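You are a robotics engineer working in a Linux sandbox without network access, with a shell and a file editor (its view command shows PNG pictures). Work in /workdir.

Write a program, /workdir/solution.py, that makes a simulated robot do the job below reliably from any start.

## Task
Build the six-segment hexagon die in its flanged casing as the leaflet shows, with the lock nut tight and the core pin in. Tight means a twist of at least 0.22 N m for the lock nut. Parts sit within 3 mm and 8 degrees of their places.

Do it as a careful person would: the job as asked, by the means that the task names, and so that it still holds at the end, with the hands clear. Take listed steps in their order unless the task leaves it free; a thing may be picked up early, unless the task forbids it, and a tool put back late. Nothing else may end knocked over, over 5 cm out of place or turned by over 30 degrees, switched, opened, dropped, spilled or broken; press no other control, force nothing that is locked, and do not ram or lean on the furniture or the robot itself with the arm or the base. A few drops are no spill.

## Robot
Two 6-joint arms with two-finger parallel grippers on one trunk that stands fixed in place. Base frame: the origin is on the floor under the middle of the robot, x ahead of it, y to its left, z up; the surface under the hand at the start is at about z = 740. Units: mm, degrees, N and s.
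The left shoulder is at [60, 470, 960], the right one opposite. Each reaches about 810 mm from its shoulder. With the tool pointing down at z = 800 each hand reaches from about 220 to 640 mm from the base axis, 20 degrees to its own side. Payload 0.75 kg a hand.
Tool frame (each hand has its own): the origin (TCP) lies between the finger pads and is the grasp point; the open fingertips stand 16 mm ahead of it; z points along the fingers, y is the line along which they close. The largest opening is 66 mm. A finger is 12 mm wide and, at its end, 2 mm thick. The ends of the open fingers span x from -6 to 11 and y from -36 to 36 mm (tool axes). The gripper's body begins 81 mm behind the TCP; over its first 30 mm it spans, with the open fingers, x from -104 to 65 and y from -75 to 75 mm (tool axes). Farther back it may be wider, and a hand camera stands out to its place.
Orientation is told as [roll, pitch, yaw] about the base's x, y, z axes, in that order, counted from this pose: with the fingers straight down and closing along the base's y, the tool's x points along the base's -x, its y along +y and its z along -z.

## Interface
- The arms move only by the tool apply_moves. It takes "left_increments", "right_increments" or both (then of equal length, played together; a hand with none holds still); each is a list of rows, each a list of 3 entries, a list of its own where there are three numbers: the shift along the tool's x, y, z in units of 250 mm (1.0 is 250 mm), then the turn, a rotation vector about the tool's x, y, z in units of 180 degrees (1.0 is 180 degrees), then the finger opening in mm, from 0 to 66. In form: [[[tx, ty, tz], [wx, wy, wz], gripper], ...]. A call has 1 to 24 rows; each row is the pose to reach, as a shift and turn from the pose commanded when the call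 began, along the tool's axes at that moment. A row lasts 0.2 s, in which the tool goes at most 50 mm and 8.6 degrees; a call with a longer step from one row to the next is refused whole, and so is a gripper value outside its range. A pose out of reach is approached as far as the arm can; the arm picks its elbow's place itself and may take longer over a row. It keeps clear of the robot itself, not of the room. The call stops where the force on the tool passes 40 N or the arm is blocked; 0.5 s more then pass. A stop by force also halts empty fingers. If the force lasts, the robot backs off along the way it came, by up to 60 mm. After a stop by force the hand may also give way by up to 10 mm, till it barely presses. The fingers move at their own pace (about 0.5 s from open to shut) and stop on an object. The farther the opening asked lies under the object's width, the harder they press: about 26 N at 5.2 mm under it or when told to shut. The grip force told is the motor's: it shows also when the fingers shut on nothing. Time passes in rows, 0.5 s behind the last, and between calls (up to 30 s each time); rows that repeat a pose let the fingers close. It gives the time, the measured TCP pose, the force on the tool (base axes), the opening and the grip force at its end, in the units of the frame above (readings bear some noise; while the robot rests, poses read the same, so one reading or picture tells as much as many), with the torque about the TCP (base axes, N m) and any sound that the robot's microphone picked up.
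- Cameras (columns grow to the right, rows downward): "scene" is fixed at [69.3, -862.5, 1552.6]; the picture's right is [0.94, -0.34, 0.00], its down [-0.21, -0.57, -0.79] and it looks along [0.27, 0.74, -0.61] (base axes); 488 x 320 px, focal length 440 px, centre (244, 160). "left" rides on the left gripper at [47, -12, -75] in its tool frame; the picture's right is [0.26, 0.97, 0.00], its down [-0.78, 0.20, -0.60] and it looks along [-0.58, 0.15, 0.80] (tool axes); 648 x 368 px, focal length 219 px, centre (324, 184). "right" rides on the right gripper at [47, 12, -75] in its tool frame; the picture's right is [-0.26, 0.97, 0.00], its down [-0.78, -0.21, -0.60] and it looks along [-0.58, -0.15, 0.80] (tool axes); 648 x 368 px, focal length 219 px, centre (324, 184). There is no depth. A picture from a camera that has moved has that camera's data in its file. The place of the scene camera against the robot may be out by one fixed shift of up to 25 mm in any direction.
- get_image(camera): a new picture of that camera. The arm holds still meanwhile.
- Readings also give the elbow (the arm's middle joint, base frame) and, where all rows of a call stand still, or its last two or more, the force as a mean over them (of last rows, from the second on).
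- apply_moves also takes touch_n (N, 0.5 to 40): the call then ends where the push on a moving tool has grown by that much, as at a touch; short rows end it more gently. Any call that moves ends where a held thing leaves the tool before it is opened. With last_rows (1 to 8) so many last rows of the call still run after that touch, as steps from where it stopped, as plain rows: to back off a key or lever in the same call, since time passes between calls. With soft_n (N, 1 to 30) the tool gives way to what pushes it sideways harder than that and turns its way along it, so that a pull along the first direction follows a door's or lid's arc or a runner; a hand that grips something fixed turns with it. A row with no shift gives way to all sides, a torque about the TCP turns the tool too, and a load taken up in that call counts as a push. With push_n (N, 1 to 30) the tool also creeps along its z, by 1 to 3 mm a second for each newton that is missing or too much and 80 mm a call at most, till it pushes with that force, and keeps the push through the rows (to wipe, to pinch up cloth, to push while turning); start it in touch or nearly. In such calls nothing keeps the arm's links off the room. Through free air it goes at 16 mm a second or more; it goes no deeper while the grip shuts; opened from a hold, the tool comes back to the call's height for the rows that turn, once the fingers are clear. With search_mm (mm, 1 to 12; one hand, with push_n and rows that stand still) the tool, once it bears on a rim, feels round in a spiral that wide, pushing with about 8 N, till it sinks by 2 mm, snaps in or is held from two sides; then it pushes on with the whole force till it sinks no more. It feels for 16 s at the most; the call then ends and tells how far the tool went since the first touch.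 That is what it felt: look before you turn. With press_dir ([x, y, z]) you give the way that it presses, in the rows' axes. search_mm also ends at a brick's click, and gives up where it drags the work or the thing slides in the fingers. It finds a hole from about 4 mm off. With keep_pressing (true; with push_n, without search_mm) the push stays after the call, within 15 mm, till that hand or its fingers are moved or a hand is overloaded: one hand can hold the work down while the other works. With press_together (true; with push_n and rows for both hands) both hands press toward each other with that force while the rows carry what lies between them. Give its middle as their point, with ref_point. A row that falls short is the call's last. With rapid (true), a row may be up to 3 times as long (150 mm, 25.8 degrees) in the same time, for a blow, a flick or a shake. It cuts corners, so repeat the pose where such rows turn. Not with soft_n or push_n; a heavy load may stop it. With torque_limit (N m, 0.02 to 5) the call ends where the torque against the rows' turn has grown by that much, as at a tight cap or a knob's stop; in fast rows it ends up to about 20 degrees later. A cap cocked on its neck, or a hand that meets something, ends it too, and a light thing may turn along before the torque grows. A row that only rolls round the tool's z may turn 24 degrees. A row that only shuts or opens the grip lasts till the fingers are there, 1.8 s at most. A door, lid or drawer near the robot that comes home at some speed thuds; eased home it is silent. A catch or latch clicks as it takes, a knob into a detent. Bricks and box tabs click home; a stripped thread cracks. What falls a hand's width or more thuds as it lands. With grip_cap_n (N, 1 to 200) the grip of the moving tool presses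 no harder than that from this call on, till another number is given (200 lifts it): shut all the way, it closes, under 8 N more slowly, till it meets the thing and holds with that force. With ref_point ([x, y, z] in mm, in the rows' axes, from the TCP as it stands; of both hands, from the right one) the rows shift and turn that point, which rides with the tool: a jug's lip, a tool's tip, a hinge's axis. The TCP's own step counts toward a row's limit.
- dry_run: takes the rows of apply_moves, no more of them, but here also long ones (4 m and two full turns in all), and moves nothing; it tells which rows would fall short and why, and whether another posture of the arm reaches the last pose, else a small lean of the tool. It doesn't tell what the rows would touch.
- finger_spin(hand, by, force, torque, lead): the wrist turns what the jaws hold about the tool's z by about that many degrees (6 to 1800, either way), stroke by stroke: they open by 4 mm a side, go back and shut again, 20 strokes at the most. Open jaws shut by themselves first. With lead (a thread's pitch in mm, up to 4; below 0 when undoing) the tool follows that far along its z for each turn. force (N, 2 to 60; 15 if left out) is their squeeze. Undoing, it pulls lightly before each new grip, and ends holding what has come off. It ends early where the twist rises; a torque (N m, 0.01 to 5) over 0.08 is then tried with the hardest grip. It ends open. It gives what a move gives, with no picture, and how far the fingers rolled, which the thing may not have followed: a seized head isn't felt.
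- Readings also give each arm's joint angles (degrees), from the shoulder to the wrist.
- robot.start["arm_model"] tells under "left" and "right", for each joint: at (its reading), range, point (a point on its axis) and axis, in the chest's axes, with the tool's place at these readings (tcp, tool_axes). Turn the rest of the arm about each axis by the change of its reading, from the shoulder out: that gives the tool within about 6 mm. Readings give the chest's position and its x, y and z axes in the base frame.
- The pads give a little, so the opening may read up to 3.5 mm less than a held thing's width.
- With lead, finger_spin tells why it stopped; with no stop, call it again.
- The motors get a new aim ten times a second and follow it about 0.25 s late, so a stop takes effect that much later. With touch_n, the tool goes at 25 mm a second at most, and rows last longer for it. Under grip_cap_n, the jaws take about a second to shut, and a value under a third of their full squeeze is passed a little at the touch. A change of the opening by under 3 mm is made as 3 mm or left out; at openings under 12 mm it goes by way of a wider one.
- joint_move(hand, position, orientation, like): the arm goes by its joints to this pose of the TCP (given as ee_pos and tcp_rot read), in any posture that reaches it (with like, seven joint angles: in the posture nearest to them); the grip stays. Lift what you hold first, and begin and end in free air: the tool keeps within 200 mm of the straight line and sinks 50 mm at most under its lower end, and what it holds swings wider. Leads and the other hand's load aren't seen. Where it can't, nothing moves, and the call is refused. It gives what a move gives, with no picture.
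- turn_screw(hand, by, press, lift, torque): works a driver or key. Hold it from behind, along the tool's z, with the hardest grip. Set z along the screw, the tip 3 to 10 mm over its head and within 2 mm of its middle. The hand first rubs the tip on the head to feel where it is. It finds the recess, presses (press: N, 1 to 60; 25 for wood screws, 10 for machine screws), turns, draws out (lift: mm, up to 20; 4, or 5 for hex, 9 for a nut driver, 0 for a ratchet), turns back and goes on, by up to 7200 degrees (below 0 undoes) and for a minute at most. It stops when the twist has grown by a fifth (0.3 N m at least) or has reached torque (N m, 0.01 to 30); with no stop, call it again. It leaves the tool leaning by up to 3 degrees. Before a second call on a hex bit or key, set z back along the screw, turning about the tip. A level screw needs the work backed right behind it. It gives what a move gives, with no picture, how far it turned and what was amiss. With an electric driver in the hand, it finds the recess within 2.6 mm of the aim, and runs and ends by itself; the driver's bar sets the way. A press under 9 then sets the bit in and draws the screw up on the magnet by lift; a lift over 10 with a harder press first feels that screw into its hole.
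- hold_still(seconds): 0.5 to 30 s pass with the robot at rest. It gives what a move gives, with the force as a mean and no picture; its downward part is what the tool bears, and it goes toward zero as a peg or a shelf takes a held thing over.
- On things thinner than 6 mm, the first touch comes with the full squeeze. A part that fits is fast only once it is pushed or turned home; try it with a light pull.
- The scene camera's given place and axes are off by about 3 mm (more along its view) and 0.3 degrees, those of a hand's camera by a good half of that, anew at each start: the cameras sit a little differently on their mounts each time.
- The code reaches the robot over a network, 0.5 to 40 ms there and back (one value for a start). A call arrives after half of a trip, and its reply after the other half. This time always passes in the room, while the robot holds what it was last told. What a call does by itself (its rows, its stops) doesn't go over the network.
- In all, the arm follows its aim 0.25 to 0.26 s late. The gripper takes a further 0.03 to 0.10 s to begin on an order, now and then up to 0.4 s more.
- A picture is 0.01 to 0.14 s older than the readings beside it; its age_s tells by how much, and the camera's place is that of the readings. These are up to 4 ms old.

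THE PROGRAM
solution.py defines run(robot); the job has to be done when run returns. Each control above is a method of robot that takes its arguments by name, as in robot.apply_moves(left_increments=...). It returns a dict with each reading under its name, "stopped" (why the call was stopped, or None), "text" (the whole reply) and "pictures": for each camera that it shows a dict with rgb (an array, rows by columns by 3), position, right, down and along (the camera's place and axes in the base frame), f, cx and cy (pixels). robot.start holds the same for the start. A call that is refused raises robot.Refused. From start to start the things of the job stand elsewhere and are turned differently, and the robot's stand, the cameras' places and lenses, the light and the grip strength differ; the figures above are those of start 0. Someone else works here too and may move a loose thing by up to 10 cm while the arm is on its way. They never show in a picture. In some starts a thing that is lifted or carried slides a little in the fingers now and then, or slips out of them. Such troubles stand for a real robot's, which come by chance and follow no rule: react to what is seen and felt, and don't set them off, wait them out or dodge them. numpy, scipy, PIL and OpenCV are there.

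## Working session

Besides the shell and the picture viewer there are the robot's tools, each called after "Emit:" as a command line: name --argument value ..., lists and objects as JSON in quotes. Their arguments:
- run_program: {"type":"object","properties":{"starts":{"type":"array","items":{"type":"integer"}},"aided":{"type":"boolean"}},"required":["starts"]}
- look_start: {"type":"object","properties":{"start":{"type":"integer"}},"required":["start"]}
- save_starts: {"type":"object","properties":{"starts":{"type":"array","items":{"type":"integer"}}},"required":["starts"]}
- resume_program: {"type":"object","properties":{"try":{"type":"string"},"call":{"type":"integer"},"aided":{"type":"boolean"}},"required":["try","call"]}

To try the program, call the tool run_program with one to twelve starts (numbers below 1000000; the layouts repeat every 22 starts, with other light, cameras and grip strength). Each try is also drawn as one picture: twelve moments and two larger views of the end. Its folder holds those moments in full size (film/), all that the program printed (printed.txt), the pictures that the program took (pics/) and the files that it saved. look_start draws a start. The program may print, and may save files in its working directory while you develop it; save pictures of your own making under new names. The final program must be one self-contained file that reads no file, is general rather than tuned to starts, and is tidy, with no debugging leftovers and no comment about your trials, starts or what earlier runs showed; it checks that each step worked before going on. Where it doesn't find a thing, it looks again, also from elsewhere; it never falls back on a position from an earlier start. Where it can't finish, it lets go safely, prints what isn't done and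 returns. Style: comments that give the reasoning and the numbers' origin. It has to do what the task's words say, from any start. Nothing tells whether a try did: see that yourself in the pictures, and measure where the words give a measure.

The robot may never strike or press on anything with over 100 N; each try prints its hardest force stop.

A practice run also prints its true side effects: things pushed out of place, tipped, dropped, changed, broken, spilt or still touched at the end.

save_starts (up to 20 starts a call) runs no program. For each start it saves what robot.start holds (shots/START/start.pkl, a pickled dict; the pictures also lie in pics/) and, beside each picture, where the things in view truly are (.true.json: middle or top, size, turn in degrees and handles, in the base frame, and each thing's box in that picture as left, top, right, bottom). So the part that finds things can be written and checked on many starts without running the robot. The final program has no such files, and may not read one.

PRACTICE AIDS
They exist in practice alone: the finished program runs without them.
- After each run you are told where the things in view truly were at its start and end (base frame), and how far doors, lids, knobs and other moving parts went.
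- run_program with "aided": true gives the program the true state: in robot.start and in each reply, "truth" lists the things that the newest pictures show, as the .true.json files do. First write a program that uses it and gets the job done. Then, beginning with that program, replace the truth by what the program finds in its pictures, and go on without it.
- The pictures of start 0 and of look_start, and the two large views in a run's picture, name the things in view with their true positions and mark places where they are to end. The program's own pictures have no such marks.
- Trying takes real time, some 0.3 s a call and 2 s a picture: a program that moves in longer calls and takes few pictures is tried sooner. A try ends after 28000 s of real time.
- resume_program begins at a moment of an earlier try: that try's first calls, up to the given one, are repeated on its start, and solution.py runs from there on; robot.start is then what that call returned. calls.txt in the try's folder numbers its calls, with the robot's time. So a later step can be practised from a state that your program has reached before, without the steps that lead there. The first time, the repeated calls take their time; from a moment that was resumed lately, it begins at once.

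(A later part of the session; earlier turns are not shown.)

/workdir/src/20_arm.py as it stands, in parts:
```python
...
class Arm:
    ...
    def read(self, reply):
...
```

```bash
cd /workdir; sed -n 1,280p src/90_job.py
```

```text
# ---------------------------------------------------------------------------- the job

THREAD_START, NUT_HOME, PITCH = 32.0, 26.0, 2.0     # the nut's foot where the thread takes and when tight
# Where each part is put in the casing (height of its foot), in the leaflet's order.
SEATS = {"ejector": HOLE_FLOOR, "segment": POCKET_FLOOR, "ring": BOSS_TOP, "nut": THREAD_START, "pin": HOLE_FLOOR}
LANE = 53.0                         # the flange's radius and 7 mm
DIE_TOP = 50.0                      # of the seated segments and the ring
TWIST, LEAST_TWIST = .29, .24       # N m: aimed at, and accepted; the task asks for 0.22
MOST_TROUBLES = 30
# A part's way in, as heights in the casing: where its foot is clear of all, the rim it has to pass, and
# the floor for the fingertips. Then how far outward of its seat it comes down, how far it is swayed
# if it catches, and by how much the fingers open.
WAY_IN = {
    "ejector": (BOSS_TOP - 8, POCKET_FLOOR, BOSS_TOP + 1.5, 0, 3, 8),
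    "segment": (DIE_TOP, BOSS_TOP, DIE_TOP + .3, 7, 2, 5),
    "ring": (DIE_TOP, DIE_TOP, BOSS_TOP + 1.5, 0, 3, 12),
    "nut": (DIE_TOP, DIE_TOP, 0, 0, 0, 12),
    "pin": (56, 46, 56, 0, 0, 12),
}
# How to put down a part that can't be stood up yet, and the cost of that. A segment comes nearer to
# standing on its inner face; let go on a sharp edge, it falls onto a flank.
LAID = {"ejector": [(LYING["ejector"][0], 6)],
        "segment": [(LYING["segment"][0], 6), (laid("segment", 10.6, 90), 14)],
        "nut": [(laid("nut", 29, roll), 10) for roll in (0, 180)],
        "pin": [(laid("pin", height, roll, tilt), cost) for roll in (0, 180)
                for height, tilt, cost in ((4.9, 86.8, 6), (20, 60, 30))]}
NO_PROSPECT = 10.0                  # the further cost where it could not be stood up from there either


class Job(Hands):
    """The leaflet's steps."""

    def __init__(self, robot):
        super().__init__(robot)
        self.surveys = 0                # made in search of a part; each is from other viewpoints
        self.shaken = []                # segments in the casing that a falling part may have knocked out
        self.twist = 0.0                # that the lock nut has been seen to bear
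        self.idle = [.07]               # torque readings while it ran freely: the wrist's own friction

    @property
    def casing(self):
        return self.scene.of_kind("casing")[0]

    def loose(self, kind):
        return [thing for thing in self.scene.of_kind(kind) if thing.parent is None]

    def built(self, kind):
        return [thing for thing in self.scene.of_kind(kind) if isinstance(thing.parent, Thing)]

    def to_do(self):
        steps = [kind for kind in SEATS if len(self.built(kind)) < WANTED[kind]]
        if self.twist < LEAST_TWIST:
            steps.insert(len(steps) - ("pin" in steps), "tight nut")
        return steps

    def seats(self, kind, anywhere=False):
        """The poses in the casing that the next part of this kind may take."""
        if kind != "segment":
            return [pose(SEATS[kind] * UP, about(2, yaw)) for yaw in range(0, 360, SHAPES[kind].period or 20)]
        seats = [pose(SEATS[kind] * UP, about(2, yaw)) @ pose([SEGMENT_SEAT, 0, 0]) for yaw in range(0, 360, 60)]
        taken = [any(norm((t.local - seat)[:2, 3]) < 6 for t in self.built(kind)) for seat in seats]
        # Next to one that is in, so that only the last goes between two others.
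        return [seat for k, seat in enumerate(seats) if not taken[k] and (
            anywhere or not any(taken) or taken[k - 1] or taken[(k + 1) % 6])]

    def builders(self):
        """The arms that reach the casing well enough to build in it."""
        strains = [self.strain(arm, self.casing.middle(), 70) for arm in self.arms]
        return [arm for arm, strain in zip(self.arms, strains) if strain <= max(LIMIT, min(strains))]

    def best_plan(self, things, places, purpose):
        """The cheapest (thing, arm, grip, place), or None. Either end of a lying part may become
        its top, and any side of the standing pin its front."""
        plans = []
        for thing in things:
            T = thing.local
            if thing.kind == "pin":
                alike = [T @ pose(R=about(2, yaw)) for yaw in range(10, 180, 10) if thing.perched or not lies(T)]
            else:
                alike = [upended(thing)] * bool(T[2, 2] < .95 and thing.kind != "nut")
            for thing.local in [T] + alike:
                plan = self.plan(thing, places, purpose)
                plans += [(plan[0], thing, thing.local, plan[1:])] if plan else []
            thing.local = T
        if plans:
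            _, thing, T, plan = min(plans, key=lambda plan: plan[0])
            if T is not thing.local:
                self.scene.put(thing, T)
            return (thing, *plan)

    # -- making ready

    def good_spots(self, arm, thing, lying, allowed):
        """A few (spot, cost) to put a part. It should be well inside the mat, with room round it, where
        a builder can take it upright. Lying, it needs room for a leaning gripper, and reach from all sides."""
        spots, gaps = self.free_spots(thing, thing.shape.radius + 14)
        strain = np.min([self.strain(builder, spots) for builder in self.builders()], axis=0)
        own, way = self.strain(arm, spots), norm((spots - thing.middle())[:, :2], axis=1)
        cost = np.maximum(strain - COMFORT + 10, 0) / 12 + 8 * (strain > STRETCH - 14) + np.maximum(own - COMFORT, 0) / 40
        cost += np.maximum(25 - gaps, 0) / 15 + np.maximum(70 - inside(self.mat, spots), 0) / 30 + way / 300
        cost += lying * (np.maximum(own - 470, 0) / 40 + np.maximum(60 - gaps, 0) / 20)
        usable, best = allowed(spots) & ((way > 25) | (thing.parent is arm)), []
        for spot, cost in sorted(zip(spots[usable], cost[usable]), key=lambda pair: pair[1]):
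            if len(best) < 10 and all(norm(spot - other) > 20 for other, _ in best):
                best.append((spot, cost))
        return best

    def prospects(self, thing, frames):
        """What it will cost to stand up a part that lies in one of these frames, with its top end along x.
        It has to be pinched across, by a tool that leans towards that end as far as the table allows."""
        point = np.array([thing.shape.height / 2 - 8, 0, 9])
        tools = frames[:, None] @ np.array([pinch(point, 90, 45), pinch(point, -90, -35)])
        arms = self.builders() if thing.kind == "pin" else self.arms
        costs = np.min([np.maximum(self.ease(arm, tools), self.ease(arm, self.stand_off(tools))) for arm in arms], axis=0)
        for i, k in np.argwhere(costs < NO_PROSPECT):
            costs[i, k] += max(10 - self.clearance(tools[i, k], 25, thing), 0)
        return np.minimum(costs.min(1, initial=np.inf), NO_PROSPECT)

    def stations(self, arm, thing, allowed=lambda spots: True):
        """Poses to put a part down in, and their costs."""
        places, costs, yaws = [], [], np.arange(0, 360, 20)
        for spot, cost in self.good_spots(arm, thing, False, allowed) if thing.kind != "pin" else []:
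            places += [standing(*spot[:2], yaw) for yaw in yaws]
            costs += [cost] * len(yaws)
        if thing.kind in LAID and (lies(thing.pose()) or thing.awry or thing.parent or thing.kind == "pin"):
            for spot, cost in self.good_spots(arm, thing, True, allowed):
                frames = np.array([standing(*spot[:2], yaw) for yaw in yaws])
                ahead = self.prospects(thing, frames)
                ahead = (np.roll(ahead, -1) + 3 * ahead + np.roll(ahead, 1)) / 5      # it may roll a little
                if thing.kind not in ("pin", "nut"):        # either end may be the top
                    ahead = np.minimum(ahead, np.roll(ahead, len(yaws) // 2))
                for rest, extra in LAID[thing.kind]:
                    places += list(raised(frames @ rest, 3))
                    costs += list(cost + extra + ahead)
        return np.reshape(places, (-1, 4, 4)), np.array(costs)

    def carry(self, thing, allowed):
        """Takes a part to a better place or posture, if there is a way."""
        plan = self.best_plan([thing], {arm: self.stations(arm, thing, allowed) for arm in self.arms}, "carry")
        if plan:
            _, arm, grip, place = plan
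            self.pick(arm, thing, grip)
            self.set_down(arm, place)
        return bool(plan)

    def drag(self, thing, allowed):
        """Slides a lying part out of a corner to where there is room to turn it, if there is a way."""
        here = thing.middle() * [1, 1, 0] + TABLE * UP
        rims = np.concatenate([apply(t.local, t.shape.points[::6]) for t in self.scene.things if t.parent is None and t is not thing])
        needed = np.minimum(norm((rims - here)[:, :2], axis=1) - 3, thing.shape.radius + 10)

        def open_way(spots):
            return allowed(spots) & (norm(spots - here, axis=1) < 130) & (off_line(rims, here, spots[:, None]) > needed).all(1)

        places = {}
        for arm in self.arms:
            spots = self.good_spots(arm, thing, True, open_way)
            places[arm] = np.reshape([pose(spot - here) @ thing.local for spot, _ in spots], (-1, 4, 4)), [c for _, c in spots]
        plan = self.plan(thing, places, "slide")
        if plan:
            self.slide(plan[1], thing, *plan[2:])
        return bool(plan)

    def shift(self, things, allowed=lambda spots: True, casing_too=True):
        """Moves the first of these parts that can be moved. If none can, a neighbour makes room."""
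        near = [t for t in self.scene.things if t.kind in SEATS and t.parent is None and t not in things
                and norm(t.middle() - things[0].middle()) < 110]
        near.sort(key=lambda t: norm(t.middle() - things[0].middle()) + 100 * (t.kind == "pin"))
        for thing in things + near:
            if self.carry(thing, allowed) or lies(thing.local) and not thing.awry and self.drag(thing, allowed):
                return True
        if casing_too and norm(self.casing.middle() - things[0].middle()) < 110 and self.place_casing(at_least=50):
            return True
        raise Trouble("no way to take hold of the " + things[0].kind)

    def place_casing(self, for_both=False, at_least=0):
        """Step 1: the casing has to stand where an upright hand reaches it. It is too heavy to lift, so it is
        slid there, once the parts in its way have been moved. If the way is free, it may later be slid to where
        both hands reach it, so that parts need not be passed across, or `at_least` so far aside, to make room.
        Tells if there was a way."""
        casing, here = self.casing, self.casing.local[:3, 3]
        spots = grid((290, -320), (560, 340), 10).reshape(-1, 3) + TABLE * UP
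        strain = np.sort([self.strain(arm, spots, 70) for arm in self.arms], axis=0)[int(for_both)]
        cost = norm(spots - here, axis=1) / 60 + np.maximum(strain - COMFORT + 15, 0) / 8
        cost += 100 * ((strain > LIMIT - 8) | (inside(self.mat, spots) < 50) | (norm(spots - here, axis=1) < at_least))
        in_way = {}
        for thing in self.scene.things:
            if thing.parent is None and thing is not casing:
                rim = apply(thing.local, thing.shape.points[::8])[:, None]
                in_way[thing] = (off_line(rim, here, spots) < np.minimum(LANE, off_line(rim, here, here) - 1)).any(0)
                cost += in_way[thing] * (100 if for_both or at_least or thing.kind in ("block", "pin") else 2)
                cost += np.maximum(LANE + 20 - off_line(rim, spots, spots).min(0), 0) / 20
        best = cost.argmin()
        blockers = [thing for thing in in_way if in_way[thing][best]]
        if cost[best] > 100:
            return False
        if blockers:
            room = LANE + blockers[0].shape.radius + 12
            return self.shift(blockers, lambda free: off_line(free, here, spots[best]) > room, casing_too=False)
        if self.built("nut"):
            self.slide_die(spots[best] - here)
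            return True
        place = pose(spots[best] - here) @ casing.local
        plan = self.plan(casing, dict.fromkeys(self.arms, (place[None], np.zeros(1))), "slide")
        if plan:
            self.slide(plan[1], casing, *plan[2:])
        return bool(plan)

    # -- building

    def tool_for(self, arm, seat, height, outward=0.0):
        """The tool's pose that holds the part over its seat, with its foot at this height in the casing."""
        T = self.casing.pose() @ seat @ pose([outward, 0, height - seat[2, 3]]) @ inverse(arm.held.local)
        if arm.held.shape.period == 0:      # a round part's own turn is of no account
            axis = self.casing.pose() @ pose(height * UP)
            T = axis @ pose(R=about(2, wrap(arm.yaw - heading(T[:3, 1])))) @ inverse(axis) @ T
        return T

    def sight(self, arm, turn=8):
        """One picture gives both the part in the fingers and the casing, so the arm's errors drop out."""
        view, casing = self.look(arm), self.casing
        if arm.held:
            self.fit_held(view, .06)
        for thing in self.scene.things:
            if thing.parent is casing:
                self.scene.put(thing, thing.seat, casing, SEATED + [0, 0, .8 * (thing.kind == "nut"), 0, 0, 0])
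        if self.scene.track([view], casing, [.7, .7, 0, 0, 0, 1], turn) < THERE:
            self.forget(casing)
            raise Trouble("the casing is not where it was")
        return view

    def sink(self, arm, T, sway=0.0):
        """Lowers the part to T. Where it lands on a rim, it is rubbed round lightly till it drops in.
        The soft arm skids outward as it presses, so the aim leads the tool by as much as it lagged before."""
        aim, turns = T, np.arange(1, 13) * 2 * np.pi / 10
        arm.move(T, 15, free=False)
        for radius in (.8, 1.4, 2, 2.6, 1.4):
            self.check_hold(arm)
            short, lag = -arm.miss(T)[2], arm.miss(aim)[:3]
            if short < 2:
                return True
            if lag[2] > -2:
                aim, radius = T, 0
            else:                       # 5 mm below the touch, the arm presses with about 3 N
                aim = pose(short * UP + np.clip(lag * 5 / -lag[2], -5, 4)) @ T
            path = [pose(radius * np.array([np.cos(a), np.sin(a), 0])) @ aim @ pose(R=about(2, sway * np.sin(2.5 * a)))
                    for a in turns if radius] + [aim] * 2
            arm.follow([q for q in map(arm.joints_for, path) if q is not None], free=False)
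        return -arm.miss(T)[2] < 2

    def insert(self, arm, seat, clear, rim, floor, outward, sway):
        """Leads the part in from the height `clear` over the `rim`, till it is home or the fingertips
        are down at `floor`."""
        arm.yaw = heading((self.casing.pose() @ seat @ inverse(arm.held.local))[:3, 1])
        for _ in range(4):
            self.examine(arm, self.tool_for(arm, seat, clear + 10, outward))
            self.travel(arm, self.tool_for(arm, seat, clear + 10, outward))
            self.sight(arm)
            arm.move(self.tool_for(arm, seat, clear + 4, outward), 30)
            self.sight(arm)
            tip = apply(inverse(arm.held.local), FEELER[:2])[:, 2].min()
            end = max(seat[2, 3] + 1, floor - tip)
            if outward:
                arm.settle(self.tool_for(arm, seat, clear + 4, outward), 1.5)
                arm.move(self.tool_for(arm, seat, rim + 3, outward), 30, free=False)
                arm.move(self.tool_for(arm, seat, rim + 3, -.5), 15, free=False)
                arm.settle(self.tool_for(arm, seat, rim + 3, -.5), 1.6, 2, free=False)
            else:
                arm.settle(self.tool_for(arm, seat, rim + 3), .7, 4)
            if self.sink(arm, self.tool_for(arm, seat, max(end, rim - 6)), sway) and (
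                    end >= rim - 6 or self.sink(arm, self.tool_for(arm, seat, end), sway)):
                return
            arm.move(self.tool_for(arm, seat, rim + 3), 20, free=False)
            arm.move(self.tool_for(arm, seat, clear + 8, outward), 30, free=False)
        arm.held.seat = None
        raise Trouble("the %s does not go in" % arm.held.kind)

    def let_go(self, arm, play):
```

```bash
cd /workdir; sed -n 281,540p src/90_job.py
```

```text
        self.release(arm, arm.held.seat, self.casing, play)
        arm.move(raised(arm.true_pose(), 22), 40, free=False)

    def over_seat(self, arm, seat, height):
        """The upright tool, as it would hold a segment in this seat, with the fingertips at this height."""
        T = self.casing.pose() @ seat
        tools = [pinch(apply(T, (height - POCKET_FLOOR) * UP), heading(T[:3, 0]) + flip, 0, FEELER[:2].mean(0)) for flip in (0, 180)]
        return min(tools, key=lambda T: abs(arm.readings(T)[0][5] - arm.q[5]) + 999 * (arm.joints_for(T) is None))

    def feel(self, arm, seat):
        """Presses on a segment's seat with the shut fingers, and tells how far what is in it stands proud.
        A segment that is wedged drops home when it is rubbed."""
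        def tool(height):
            return self.over_seat(arm, seat @ pose([1, 0, 0]), DIE_TOP + height)

        if norm(arm.miss(tool(20))[:3]) > 15:
            self.travel(arm, tool(25))
            self.sight(arm)
        arm.fingers(0)
        arm.move(tool(10), 40, free=False)
        arm.settle(tool(10), 1.5, 2)
        for _ in range(3):
            arm.move(tool(-5), 20, free=False)
            proud = -arm.miss(tool(0))[2]
            if proud < 1.8:
                break
            self.sink(arm, tool(0), 6)
        arm.move(tool(20), 40, free=False)
        return proud

    def check_segment(self, arm, thing):
        """A segment that stays wedged is drawn out again, to be put in anew."""
        proud = self.feel(arm, thing.seat)
        if proud < -2.7:
            self.forget(thing)
            raise Trouble("the segment is not in its seat")
        if proud > 4:
            T = self.over_seat(arm, thing.seat, DIE_TOP + max(proud - 7, .5))
            self.scene.put(thing, raised(thing.seat, proud), self.casing, SEATED)
            arm.fingers(22)
            arm.move(T, 20, free=False)
            arm.fingers(0)
            self.attach(arm, thing, Grip(inverse(thing.pose()) @ T, 12, 0))
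            arm.width = HOLDS["segment"][1] - 1.3
            arm.move(raised(T, 36 - proud), 20, free=False)
            raise Trouble("the segment was wedged")

    def shows_in_seat(self, arm, thing, least):
        arm.fingers(max(arm.grip, 45))
        return self.scene.support([self.sight(arm)], thing) > least

    def build(self, kind):
        """Takes up a part of this kind to build it in, or else brings one to where that can be done from."""
        seats = np.array([self.casing.pose() @ seat for seat in self.seats(kind)])
        things = sorted(self.loose(kind), key=lambda t: (not lies(t.local), norm(t.middle() - self.casing.middle())))
        plan = self.best_plan(things, dict.fromkeys(self.builders(), (seats, np.zeros(len(seats)))), "build")
        if plan is None:
            others = [arm for arm in self.arms if arm not in self.builders()]
            across = any(self.strain(arm, t.middle()) < self.strain(self.builders()[0], t.middle()) for arm in others for t in things)
            return across and self.place_casing(for_both=True) or self.shift(things)
        thing, arm, grip, place = plan
        seat = inverse(self.casing.pose()) @ place
        self.pick(arm, thing, grip)
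        thing.seat = seat
        self.build_in(arm, thing)

    def build_in(self, arm, thing):
        *heights, play = WAY_IN[thing.kind]
        self.insert(arm, thing.seat, *heights)
        self.let_go(arm, play)
        if thing.kind == "segment":
            self.check_segment(arm, thing)
        elif not self.shows_in_seat(arm, thing, THERE):
            self.forget(thing)
            raise Trouble("the %s is not in its seat" % thing.kind)

    def fell_on(self, kind, near, within):
        """Whether a lost part turns up on or against a thing near by. It may have dropped into its seat."""
        gaps = {t: norm((t.middle() - near)[:2]) - t.shape.radius for t in self.scene.things if t.parent is None}
        for base in sorted((t for t in gaps if within[0] <= gaps[t] < within[1]), key=gaps.get):
            seats = self.seats(kind, anywhere=True) if base.kind == "casing" and kind == self.to_do()[0] else []
            poses = [base.pose() @ seat for seat in seats[:1 if kind in ("nut", "pin") else 6]]
            thing = self.find_perched(kind, base, poses)
            for seat, T in zip(seats, poses) if thing else []:
                if norm(apply(T, thing.shape.middle) - thing.middle()) < 2.5 and abs(thing.local[2, 2]) > .99:
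                    thing.seat, thing.perched = seat, False
                    self.scene.put(thing, seat, base, SEATED)
                    if kind == "segment":
                        self.check_segment(self.builders()[0], thing)
                    break
            if thing:
                return True
        return False

    # -- the lock nut

    def grip_nut(self, arm, nut, roll):
        """Takes the nut on the wrist's axis, with the wrist at this angle."""
        def tool():
            T = self.casing.pose() @ pose((nut.seat[2, 3] + HOLDS["nut"][3] + PAD[2]) * UP, DOWN)
            return T @ pose(R=about(2, roll - arm.readings(T)[0][5]))

        arm.fingers(66)
        if norm(arm.miss(tool())[:3]) > 6:
            self.travel(arm, raised(tool(), 24))
            self.sight(arm)
            arm.settle(raised(tool(), 24), 1.5)
        arm.move(tool(), 60, free=False)
        arm.settle(tool(), .8, 4)
        arm.fingers(0)
        if abs(arm.opening + 1 - HOLDS["nut"][1]) > 3:
            raise Trouble("the fingers did not get round the nut")

    def leave_nut(self, arm, nut, turned):
        """Lets go without turning back. The casing has gone with the hand, and may have turned."""
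        self.scene.put(self.casing, pose((arm.true_pose()[:3, 3] - nut.middle()) * [1, 1, 0]) @ self.casing.local)
        arm.fingers(66)
        arm.resync()
        nut.seat = pose(np.clip(nut.seat[2, 3] - PITCH * turned / 360, NUT_HOME, THREAD_START) * UP)
        self.sight(arm, 40)

    def screw(self):
        """Runs the nut down stroke by stroke till the torque rises, then tightens it."""
        nut = self.built("nut")[0]
        arm = min(self.builders(), key=lambda arm: arm not in self.busy)
        for _ in range(9):              # it takes five
            self.grip_nut(arm, nut, -114)
            torque = arm.roll(228, 12, push_n=6, torque_limit=.15)
            stiff = torque is None or torque > .25
            self.idle += [torque] * (not stiff)
            self.leave_nut(arm, nut, arm.q[5] + 114)
            if stiff and nut.local[2, 3] < NUT_HOME + 1.5:
                return self.tighten(arm, nut)
            if stiff:                   # a cocked nut is backed off, to take the thread anew
                self.grip_nut(arm, nut, 114)
                arm.roll(-228, 12, push_n=4)
                self.leave_nut(arm, nut, -228)
        raise Trouble("the nut does not go down")

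    def tighten(self, arm, nut):
        """Only the table's friction holds the casing: 0.19 N m, and 0.011 more for each newton of push.
        But the push also eats into the pads' hold; 0.3 of the grip's force leaves enough for the twist.
        No stop on torque is used here, since the wrist swings back after one and loosens the nut."""
        twists = []
        for _ in range(3):
            self.grip_nut(arm, nut, -60)
            push = float(np.clip(.3 * arm.reply[arm.name + "_grasp_force"], 6, 10))
            twists += [(arm.roll(by, 2, push_n=push) or 0) - np.median(self.idle) for by in (18, 8)]
            self.twist = np.mean(sorted(twists)[-2:])       # one reading is only good to 0.03
            self.leave_nut(arm, nut, 0)
            if self.twist > TWIST:
                break
        if self.twist < LEAST_TWIST:
            raise Trouble("the nut is not tight")

    def slide_die(self, shift):
        """With the nut on, the casing is slid by the nut. That may loosen it, so it is tightened anew."""
        nut, arm = self.built("nut")[0], self.builders()[0]
        self.grip_nut(arm, nut, 0)
        self.twist = 0.0
        try:
            self.haul(arm, shift + 2 * UP)
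        finally:
            self.leave_nut(arm, nut, 0)
        self.tighten(arm, nut)

    # -- the whole

    def seek(self, kind, near=None):
        """Looks for a part: first round where it was, then all over the bench from ever new viewpoints."""
        dropped = near is not None and kind != "casing"
        if near is not None and self.search(kind, self.look_at(near, 190, (0, 55, -55)), near[:2] - 140, near[:2] + 140):
            return
        if dropped and self.fell_on(kind, near, (-np.inf, 40)):
            return
        self.surveys += 1
        if not (self.search(kind, self.survey((0, 25, -15, 12)[self.surveys % 4]), *BENCH)
                or dropped and self.fell_on(kind, near, (40, 150))):
            raise Trouble("can't find the " + kind)

    def free_hand(self, arm):
        """Puts a part that is still held on the table, in any way that the present grip allows."""
        thing = arm.held
        arm.move(self.over(arm, arm.true_pose(), self.tops(thing.middle(), thing.middle(), 30)), 40, free=False)
        self.fit_held(self.look(arm))
        places, costs = self.stations(arm, thing)
        costs = costs + self.ease(arm, places @ inverse(thing.local))
        for k in np.argsort(costs)[:np.isfinite(costs).sum()]:
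            if self.clearance(places[k] @ inverse(thing.local), min(round(arm.width) + 18, 66), thing) > 8:
                return self.set_down(arm, places[k])
        raise Trouble("no place to put the %s down" % thing.kind)

    def check_hands(self):
        """After a trouble: notes a part that has left the fingers, and opens fingers that hold nothing."""
        for arm in self.arms:
            if arm.held and arm.opening < arm.width - 3:
                if norm((arm.held.middle() - self.casing.middle())[:2]) < 70 and not self.built("ring"):
                    self.shaken = self.built("segment")
                self.forget(arm.held)
                arm.held = None
            if arm.grip < 10 and not arm.held:
                arm.fingers(min(arm.opening + 16, 66))
                arm.resync()
        return next((arm for arm in self.arms if arm.held), None)

    def step(self, troubles):
        """Does what comes next. Each step starts from what is known then, so any may be tried again."""
        holder, step = self.check_hands(), self.to_do()[0]
        if holder and (holder.held.seat is None or troubles > 2 or self.lost and holder.held.kind == "nut"):
            self.free_hand(holder)
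        elif self.lost:
            self.seek(*self.lost.pop())
        elif holder:
            self.build_in(holder, holder.held)
        elif any(thing.awry for thing in self.scene.things):
            self.shift([thing for thing in self.scene.things if thing.awry])
        elif self.shaken:
            self.check_segment(self.builders()[0], self.shaken.pop())
        elif "casing" in self.missing():
            self.seek("casing")
        elif step == "tight nut":
            self.screw()
        elif not self.loose(step):
            self.seek(step)
        elif self.strain(self.builders()[0], self.casing.middle(), 70) < LIMIT + 10 * (step != "ejector") or not self.place_casing():
            self.build(step)

    def leave(self):
        """Puts down what is still held, and lifts the hands clear."""
        def rise(arm):
            arm.move(self.over(arm, arm.true_pose(), TABLE + 180))

        for action in [self.free_hand] * 2 + [rise] * 2:
            for arm in list(self.busy):
                try:
                    if self.check_hands() is arm or action is rise:
                        action(arm)
                except Trouble as trouble:
                    print("Trouble:", trouble)

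    def run(self):
        troubles = in_a_row = 0
        for _ in range(90):             # a job without troubles takes 12 to 22 steps
            if not self.to_do() or in_a_row > 5 or troubles > MOST_TROUBLES:
                break
            try:
                self.step(in_a_row) if self.leaflet is not None else self.get_bearings()
                in_a_row = 0
            except Trouble as trouble:
                troubles, in_a_row = troubles + 1, in_a_row + 1
                print("Trouble:", trouble)
        self.leave()
        print("Not done: " + ", ".join(self.to_do()) if self.to_do() else
              "The die is built; the nut bore %.2f N m." % self.twist)


def run(robot):
    Job(robot).run()
```

```bash
cd /workdir; cp -r src src_bak6; cat src/*.py > /tmp/all.py; python3 -m pyflakes /tmp/all.py 2>&1 | head; python3 - <<'E'
import re,ast,collections
s=open('/tmp/all.py').read(); t=ast.parse(s)
words=collections.Counter(re.findall(r'[A-Za-z_]\w*',re.sub(r'#.*','',s)))
for n in ast.walk(t):
    if isinstance(n,(ast.FunctionDef,ast.ClassDef)) and words[n.name]<2: print('unused',n.name)
for n in t.body:
    if isinstance(n,ast.Assign):
        for m in ast.walk(n.targets[0]):
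            if isinstance(m,ast.Name) and words[m.id]<2: print('unused',m.id)
# unused args / locals
for f in ast.walk(t):
    if isinstance(f,ast.FunctionDef):
        loads={n.id for n in ast.walk(f) if isinstance(n,ast.Name) and isinstance(n.ctx,ast.Load)}
        st={n.id for n in ast.walk(f) if isinstance(n,ast.Name) and isinstance(n.ctx,ast.Store)}|{a.arg for a in f.args.args}
        u=st-loads-{'_'}
        if u: print(f.name,u)
attrs=collections.Counter((n.attr,type(n.ctx).__name__) for n in ast.walk(t) if isinstance(n,ast.Attribute))
print([a for a,c in attrs if c=='Store' and (a,'Load') not in attrs])
L=s.split('\n'); print(len(L), collections.Counter(len(l)//10*10 for l in L if len(l)>=110))
for i,l in enumerate(L):
    if len(l)>122: print(i+1,len(l),l.strip()[:170])
E
```

```text
python3.13: No module named pyflakes
islands {'count'}
over {'self'}
ease {'self'}
check_hold {'self'}
strain {'self'}
[]
2231 Counter({110: 71, 120: 23, 130: 7})
175 123 a = np.arctan2(norm(w[..., :2], axis=-1), w[..., 2]) - np.arctan2(fore * np.sin(bend), upper + fore * np.cos(bend))
183 130 upper, fore, hand = np.sin(np.array([q[..., 1] + UPPER_ARM_KINK, q[..., 1] + q[..., 2], q[..., [1, 2, 4]].sum(-1)]) * RAD)
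195 123 return (pose(self.shoulder + e[6:9] - tilt @ self.shoulder, tilt), e[:6], np.array([0, e[13], e[14], 0, e[15], 0]),
284 127 for j in np.flatnonzero(free & (way != 0) & ((np.abs(self.q - start) > .1) | (np.abs(self.q - last) > 1.2 * SCATTER))):
461 129 [[(21.5, hexagon(39)), (BOSS_TOP, hexagon(39))], [(HOLE_FLOOR, hexagon(14.8)), (21.5, hexagon(14.8))]], 180),
475 138 FINGER_ROOT = np.array([[x, y, z] for x in (-26, 23) for y, z in ((8, -45), (8, -75), (50, -75), (46, -48), (36, -38), (26, -38))], float)
990 123 tallies[:, k] += min(1, (300 / distance) ** 2) * view.tally(points[high], tangents[high] @ T[:3, :3].T, shifts)
1117 126 np.array([[x, y, z] for x, z in ((30, -81), (47, -72), (66, -84), (66, -120), (30, -120)) for y in (-30, 30)], float),
1162 128 return [Grip(pinch(point + z * UP, closing + flip, lean, PAD + 2.5 * UP * thing.perched), width, cost + .5 * bool(k), 9)
1349 125 inside(outline_of(thing.corners()), points).max() > 3 or inside(outline_of(points), thing.middle()) > 0):
1394 126 finds = [find for lying in (False, True) for find in self.candidates(close, place[:2] - 15, place[:2] + 15, lying, 1)]
1399 135 plain = inside(self.mat, place) > 5 or kind in BRASS and brassiness(close, find.shape, T, find.shape.height, .65) > .55
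1408 125 arm = min(self.arms, key=lambda arm: norm(point - arm.shoulder) + 40 * (arm not in self.busy) + 150 * bool(arm.held))
1412 126 R = about(2, outward) @ about(1, -lean) @ about(2, -side * arm.side * np.sign(outward * arm.side + .1)) @ DOWN
1528 128 if cost < best[0] and (purpose == "build" or self.clearance(poses[k] @ grip.tool, grip.opening, thing) > 8):
1666 127 self.scene.adjust([view], [t for t in self.scene.things if t is not thing and norm(t.middle() - thing.middle()) < 160])
1843 134 rims = np.concatenate([apply(t.local, t.shape.points[::6]) for t in self.scene.things if t.parent is None and t is not thing])
1847 127 return allowed(spots) & (norm(spots - here, axis=1) < 130) & (off_line(rims, here, spots[:, None]) > needed).all(1)
1852 127 places[arm] = np.reshape([pose(spot - here) @ thing.local for spot, _ in spots], (-1, 4, 4)), [c for _, c in spots]
1979 133 tools = [pinch(apply(T, (height - POCKET_FLOOR) * UP), heading(T[:3, 0]) + flip, 0, FEELER[:2].mean(0)) for flip in (0, 180)]
2031 134 across = any(self.strain(arm, t.middle()) < self.strain(self.builders()[0], t.middle()) for arm in others for t in things)
2197 133 elif self.strain(self.builders()[0], self.casing.middle(), 70) < LIMIT + 10 * (step != "ejector") or not self.place_casing():
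```

```bash
cd /workdir; cat dev/hooks.py; cat dev/ed.py; cat dev/all12.sh; cat dev/sum.sh; nproc
```

```text
# ======================= dev hooks
import pickle, os, time, traceback, functools
np.set_printoptions(precision=1, suppress=True, linewidth=200, floatmode='fixed')
class Dev: calls = 0; n = 0; depth = 0; out = None; job = None; t0 = time.time()
def log(*a):
    a = [x if isinstance(x, str) else str(x) for x in a]
    print('%4d %4.0fs' % (Dev.calls, Dev.clock), ' ' * Dev.depth, *a, file=Dev.out, flush=True)
Dev.wait = {}; Dev.cnt = {}; Dev.clock = 0; Dev.truth = None
class Spy:
    def __init__(s, r): s.r = r; s.start = r.start; s.Refused = r.Refused
    def __getattr__(s, k):
        f = getattr(s.r, k)
        def g(**kw):
            Dev.calls += 1
            if time.time() - Dev.t0 > 3000: raise RuntimeError('dev time cap')
            t = time.time(); rep = f(**kw); Dev.wait[k] = Dev.wait.get(k, 0) + time.time() - t; Dev.cnt[k] = Dev.cnt.get(k, 0) + 1
            Dev.clock = rep.get('clock', Dev.clock); Dev.truth = rep.get('truth')
            if rep.get('stopped') and 'left the tool' in rep['stopped']: log('SLIP at', *[(a.true_pose()[:3, 3], a.held.kind) for a in Dev.job.arms if a.held], rep['left_ee_pos'], rep['right_ee_pos'])
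            if rep.get('stopped') or k in ('finger_spin',) or any(w in rep['text'] for w in ('thud', 'click', 'crack', 'short by', 'sound')): log('!!', k, ' | '.join(l for l in rep['text'].split('\n') if not l.startswith(('left_', 'right_', 'chest', 'clock')))[:500])
            return rep
        return g
def brief(x):
    if isinstance(x, Arm): return x.name
    if isinstance(x, Thing): return '%s@%s' % (x.kind, x.middle())
    if isinstance(x, Grip): return 'grip(lean %d w %.0f)' % (np.degrees(np.arccos(np.clip(-x.tool[2, 2], -1, 1))) + .5, x.width)
    if isinstance(x, np.ndarray) and x.shape == (4, 4): return '%s y%.0f' % (x[:3, 3], heading(x[:3, 0]))
    if isinstance(x, (tuple, list)): return '(' + ','.join(brief(y) for y in x[:3]) + ')'
    if isinstance(x, View): return 'v%d' % x.no
    if callable(x) or isinstance(x, dict): return ""
    if isinstance(x, float): return '%.2f' % x
    return str(x)
def traced(cls, name, after=None):
    f = getattr(cls, name)
    @functools.wraps(f)
    def g(self, *a, **k):
        log('>', name, *[brief(x) for x in a]); Dev.depth += 1
        try: r = f(self, *a, **k)
        except Trouble as e: log('TROUBLE', e); raise
        finally: Dev.depth -= 1
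        if r is not None or after: log('<', name, brief(r), after(self, *a) if after else '')
        return r
    setattr(cls, name, g)
_look = Bench.look
def look(self, arm):
    v = _look(self, arm); Dev.n += 1; v.no = Dev.n; return v
Bench.look = look
_adjust = Scene.adjust
def adjust(self, views, things, *a, **kw):
    before = [(t.local.copy()) for t in things]; tool = [v.tool.copy() for v in views]
    _adjust(self, views, things, *a, **kw)
    if not Dev.quiet: report(self, views, things, before, tool)
Dev.quiet = False
_track = Scene.track
def track(self, views, thing, *a, **kw):
    things = [t for t in self.things if norm(t.middle() - thing.middle()) < 150]; before = [(t.local.copy()) for t in things]; tool = [v.tool.copy() for v in views]
    Dev.quiet = True; r = _track(self, views, thing, *a, **kw); Dev.quiet = False
    report(self, views, things, before, tool); return r
Scene.track = track
def report(self, views, things, before, tool):
    if len(views) > 3 and len(things) < 3: return
    sup = [self.support(views, t) if len(views) < 4 and (isinstance(t.parent, Arm) or t.parent is None and norm(t.middle() - views[-1].tool[:3, 3]) < 110) else 0 for t in things]
    msg = ' '.join('%s %.2f d%.1f' % (t.kind[:3] + ('*' if isinstance(t.parent, Arm) else ''), s, norm(apply(t.local, t.shape.hull) - apply(b, t.shape.hull), axis=1).max()) for t, b, s in zip(things, before, sup) if s > 0)
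    log('adj v%d' % views[-1].no, 'tool', pose_step(inverse(tool[-1]) @ views[-1].tool), msg)
    if len(views) <= 3:
        for v in views:
            if v.arm.held: log('   held', pose_step(pose(-PAD) @ v.arm.held.local @ pose(R=np.diag([1, -1, -1]))), 'open %.1f' % v.opening)
            if getattr(Dev, 'truth', None) and (v.arm.held or any(isinstance(t.parent, Thing) for t in things)):
                tr = Dev.truth['things'] if isinstance(Dev.truth, dict) else Dev.truth
                c = [t for t in tr if t['name'] == 'flanged casing']
                if c and len(things) > 1:
                    off = self.of_kind('casing')[0].middle() - c[0]['centre']; msg = ''
                    for t in things:
                        if isinstance(t.parent, Arm) or t.parent is not None and not v.arm.held and t is self.things[-1]:
                            k = [u for u in tr if u['name'].endswith(t.kind)]
                            if k: u = min(k, key=lambda u: norm(u['centre'] + off - t.middle(v))); msg += ' %s z%d t%d%s' % (t.kind[:3], u['centre'][2], u['tilt'], (t.middle(v) - off - u['centre']))
                    log('   truth', msg)
            pickle.dump(dict(rgb=v.rgb, f=v.f, c=v.centre, T=v.T, tool=v.tool, opening=v.opening, mount=v.arm.mount, things=[(t.kind, t.pose(v), type(t.parent).__name__) for t in self.things]), open('v%03d.pkl' % v.no, 'wb'))
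Scene.adjust = adjust
_move = Arm.move
def move(self, T, speed=200., free=True):
    d = norm(self.miss(T)[:3]); _move(self, T, speed, free)
    if speed < 100: log('mv %.0f%s miss' % (d, '' if free else ' c'), self.miss(T), 'F', np.array(self.reply[self.name + '_wrist_force']))
Arm.move = move
_fingers = Arm.fingers
def fingers(self, o):
    _fingers(self, o); log('fingers %.0f -> %.1f' % (o, self.opening), self.reply[self.name + '_grasp_force'])
Arm.fingers = fingers
for n in 'survey inspect search confirm forget find_casing find_perched'.split(): traced(Bench, n)
for n in 'pick set_down slide'.split(): traced(Hands, n)
for n in 'place_casing slide_die shift build insert let_go screw feel tighten grip_nut free_hand seek fell_on drag shows_in_seat'.split(): traced(Job, n)
traced(Job, 'sink', lambda s, arm, T, *a: arm.miss(T))
_survey = Bench.survey
def survey(self, shift=0):
    views = _survey(self, shift)
    if self.mat is None:
        pickle.dump((self.robot.start, [(v.arm.name, '', dict(rgb=v.rgb, f=v.f, cx=v.centre[0] + .5, cy=v.centre[1] + .5), v.q, v.opening) for v in views]), open('survey.pkl', 'wb'))
    return views
Bench.survey = survey
def tr(name):
    t = Dev.truth['things'] if isinstance(Dev.truth, dict) else Dev.truth
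    return [(*map(int, u['centre']), int(u['yaw']), u['tilt']) for u in t or [] if u['name'].endswith(name)]
def checkpoint(job):
    for a in job.arms: a.robot = None; a.reply = {k: v for k, v in a.reply.items() if k != 'pictures'}
    r = job.robot; job.robot = None; sh = [t.shape for t in job.scene.things]
    state = dict(arms=[{k: v for k, v in a.__dict__.items() if k != 'held'} for a in job.arms], cov=job.scene.cov, busy=[a.name for a in job.busy], n=Dev.n, calls=Dev.calls,
                 things=[(t.kind, t.local, t.index, t.parent is not None, t.seat, t.perched) for t in job.scene.things], rest={k: v for k, v in job.__dict__.items() if k not in ('arms', 'scene', 'busy', 'robot', 'get_bearings', 'shaken')})
    pickle.dump(state, open('cp%d.pkl' % Dev.calls, 'wb')); log('CHECKPOINT', Dev.calls, 'slack', *['%.2f' % x for a in job.arms for x in a.slack])
    job.robot = r
    for a in job.arms: a.robot = r
def restore(robot, path):
    st = pickle.load(open(os.path.join('/workdir', path), 'rb')); job = Job.__new__(Job); job.__dict__.update(st['rest']); job.robot = robot; job.arms = []
    for d in st['arms']:
        a = Arm.__new__(Arm); a.__dict__.update(d); a.robot = robot; a.held = None; job.arms.append(a)
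    job.scene = Scene(job.arms); job.scene.cov = st['cov']; job.busy = {a for a in job.arms if a.name in st['busy']}
    job.shaken = []; job.__dict__.setdefault('lost', []); job.__dict__.setdefault('surveys', 0); job.__dict__.setdefault('misses', []); job.__dict__.setdefault('idle', [.07]); job.__dict__.setdefault('twist', 0); job.__dict__.setdefault('mirages', [])
    for k, l, i, p, *seat in st['things']:
        t = Thing(k, l, p); t.index = i; job.scene.things.append(t)
        if p and not seat:
            R = about(2, round(heading(l[:3, 0]) / 60) * 60); seat = [pose(SEATS[k] * UP + R[:, 0] * SEGMENT_SEAT * (k == 'segment'), R)]
        t.seat = seat[0] if seat else None; t.perched = bool(seat[1:] and seat[1])
    for t in job.scene.things: t.parent = job.casing if t.parent else None
    Dev.n = st['n']; Dev.calls = st['calls']
    return job
_build = Job.build
_step = Job.step
def step(self, troubles):
    if not any(a.held for a in self.arms): checkpoint(self)
    if not getattr(Dev, 'listed', 0): Dev.listed = 1; log('things', *[brief(t) for t in self.scene.things])
    return _step(self, troubles)
Job.step = step
_roll = Arm.roll
def roll(self, by, rate, **k):
    r = _roll(self, by, rate, **k); log('roll', by, k, '->', r, 'F', np.array(self.reply[self.name + '_wrist_force']), 'z %.1f q %.0f' % (self.true_pose()[2, 3] - TABLE, self.q[5])); return r
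Arm.roll = roll
_leave = Job.leave_nut
def leave(self, arm, nut, turned):
    _leave(self, arm, nut, turned); log('nut at %.1f' % nut.seat[2, 3], *([tr('lock nut'), tr('casing')] if Dev.truth else []))
Job.leave_nut = leave
_perched = Bench.find_perched
def find_perched(self, kind, base, likely):
    _p = globals()['perches']; S = []; _s = self.scene.support
    def p(views, shape, known):
        pickle.dump(dict(kind=kind, truth=Dev.truth, likely=likely, things=[(t.kind, t.pose(), isinstance(t.parent, Thing), t is base) for t in self.scene.things if not isinstance(t.parent, Arm)],
            views=[dict(rgb=v.rgb, f=v.f, c=v.centre, T=v.T, tool=v.tool, opening=v.opening, mount=v.arm.mount) for v in views]), open('perch%d.pkl' % Dev.calls, 'wb'))
        S.append(views); return _p(views, shape, known)
    globals()['perches'] = p; Dev.quiet = True
    try: t = _perched(self, kind, base, likely)
    finally: globals()['perches'] = _p; Dev.quiet = False
    log('PERCH', kind, 'on', base.kind, t and '%.2f %s tilt %d' % (_s(S[0], t), t.middle() - base.middle(), np.degrees(np.arccos(t.local[2, 2]))), Dev.truth and [u for u in tr(kind) if u[2] > 757 or u[4]], Dev.truth and tr(base.kind))
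    return t
Bench.find_perched = find_perched
def run(robot):
    Dev.out = open('log.txt', 'w'); robot = Spy(robot)
    try:
        if RESUME and robot.start['clock'] > 1: job = restore(robot, min(RESUME.split(','), key=lambda p: abs(max(a['reply']['clock'] for a in pickle.load(open('/workdir/' + p, 'rb'))['arms']) - robot.start['clock']))); job.get_bearings = lambda: None
        else: job = Job(robot)
        Dev.job = job
        (EXTRA or Job.run)(job)
    except Exception as e:
        log(traceback.format_exc()); print('EXC', repr(e))
    print('calls', Dev.calls, 'real %.0f cpu %.0f' % (time.time() - Dev.t0, time.process_time()), {k[:5]: (Dev.cnt[k], int(v)) for k, v in Dev.wait.items()})
RESUME = None; EXTRA = None
def _p(f): return '/workdir/'+f if '/' in f else '/workdir/src/%s.py'%f
def sub(f,a,b):
    f=_p(f); s=open(f).read(); assert s.count(a)==1,(f,a,s.count(a)); open(f,'w').write(s.replace(a,b))
def between(f,a,b,new):
    f=_p(f); s=open(f).read(); i=s.index(a); j=s.index(b,i) if b else len(s); open(f,'w').write(s[:i]+new+s[j:])
export OMP_NUM_THREADS=1; cd /workdir; (timeout 500 python3 dev/an12.py 0 1 2 3 4 5 6 7 8 9 10 2>&1 | cut -c1-330 | tail -30) > /tmp/a.txt & (timeout 500 python3 dev/an12.py 11 12 13 14 15 16 17 18 19 20 21 2>&1 | cut -c1-330 | tail -30) > /tmp/b.txt; wait; cat /tmp/a.txt /tmp/b.txt
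#!/bin/bash
# sum.sh RUN [from] [to]: outline of a log
f=$(ls -d /workdir/runs/$1*|head -1)/log.txt
awk -v a=${2:-0} -v b=${3:-99999} '($1+0>=a && $1+0<=b) || $1!~/^[0-9]+$/' $f | grep -E "TROUBLE|SLIP|DROP|PERCH|Error|File|> (pick|slide|seek|free_h|fell|find_perched|drag|inspect|forget|set_down|tighten|screw|rescue)" | sed -e 's/  */ /g' -e 's/\[ /[/g' -e 's/^ \([0-9]*\) [0-9]*s/\1/' -e 's/\.[0-9]\([] ]\)/\1/g' -e 's/grip(lean/(/' | cut -c1-${W:-100} | uniq
2
```

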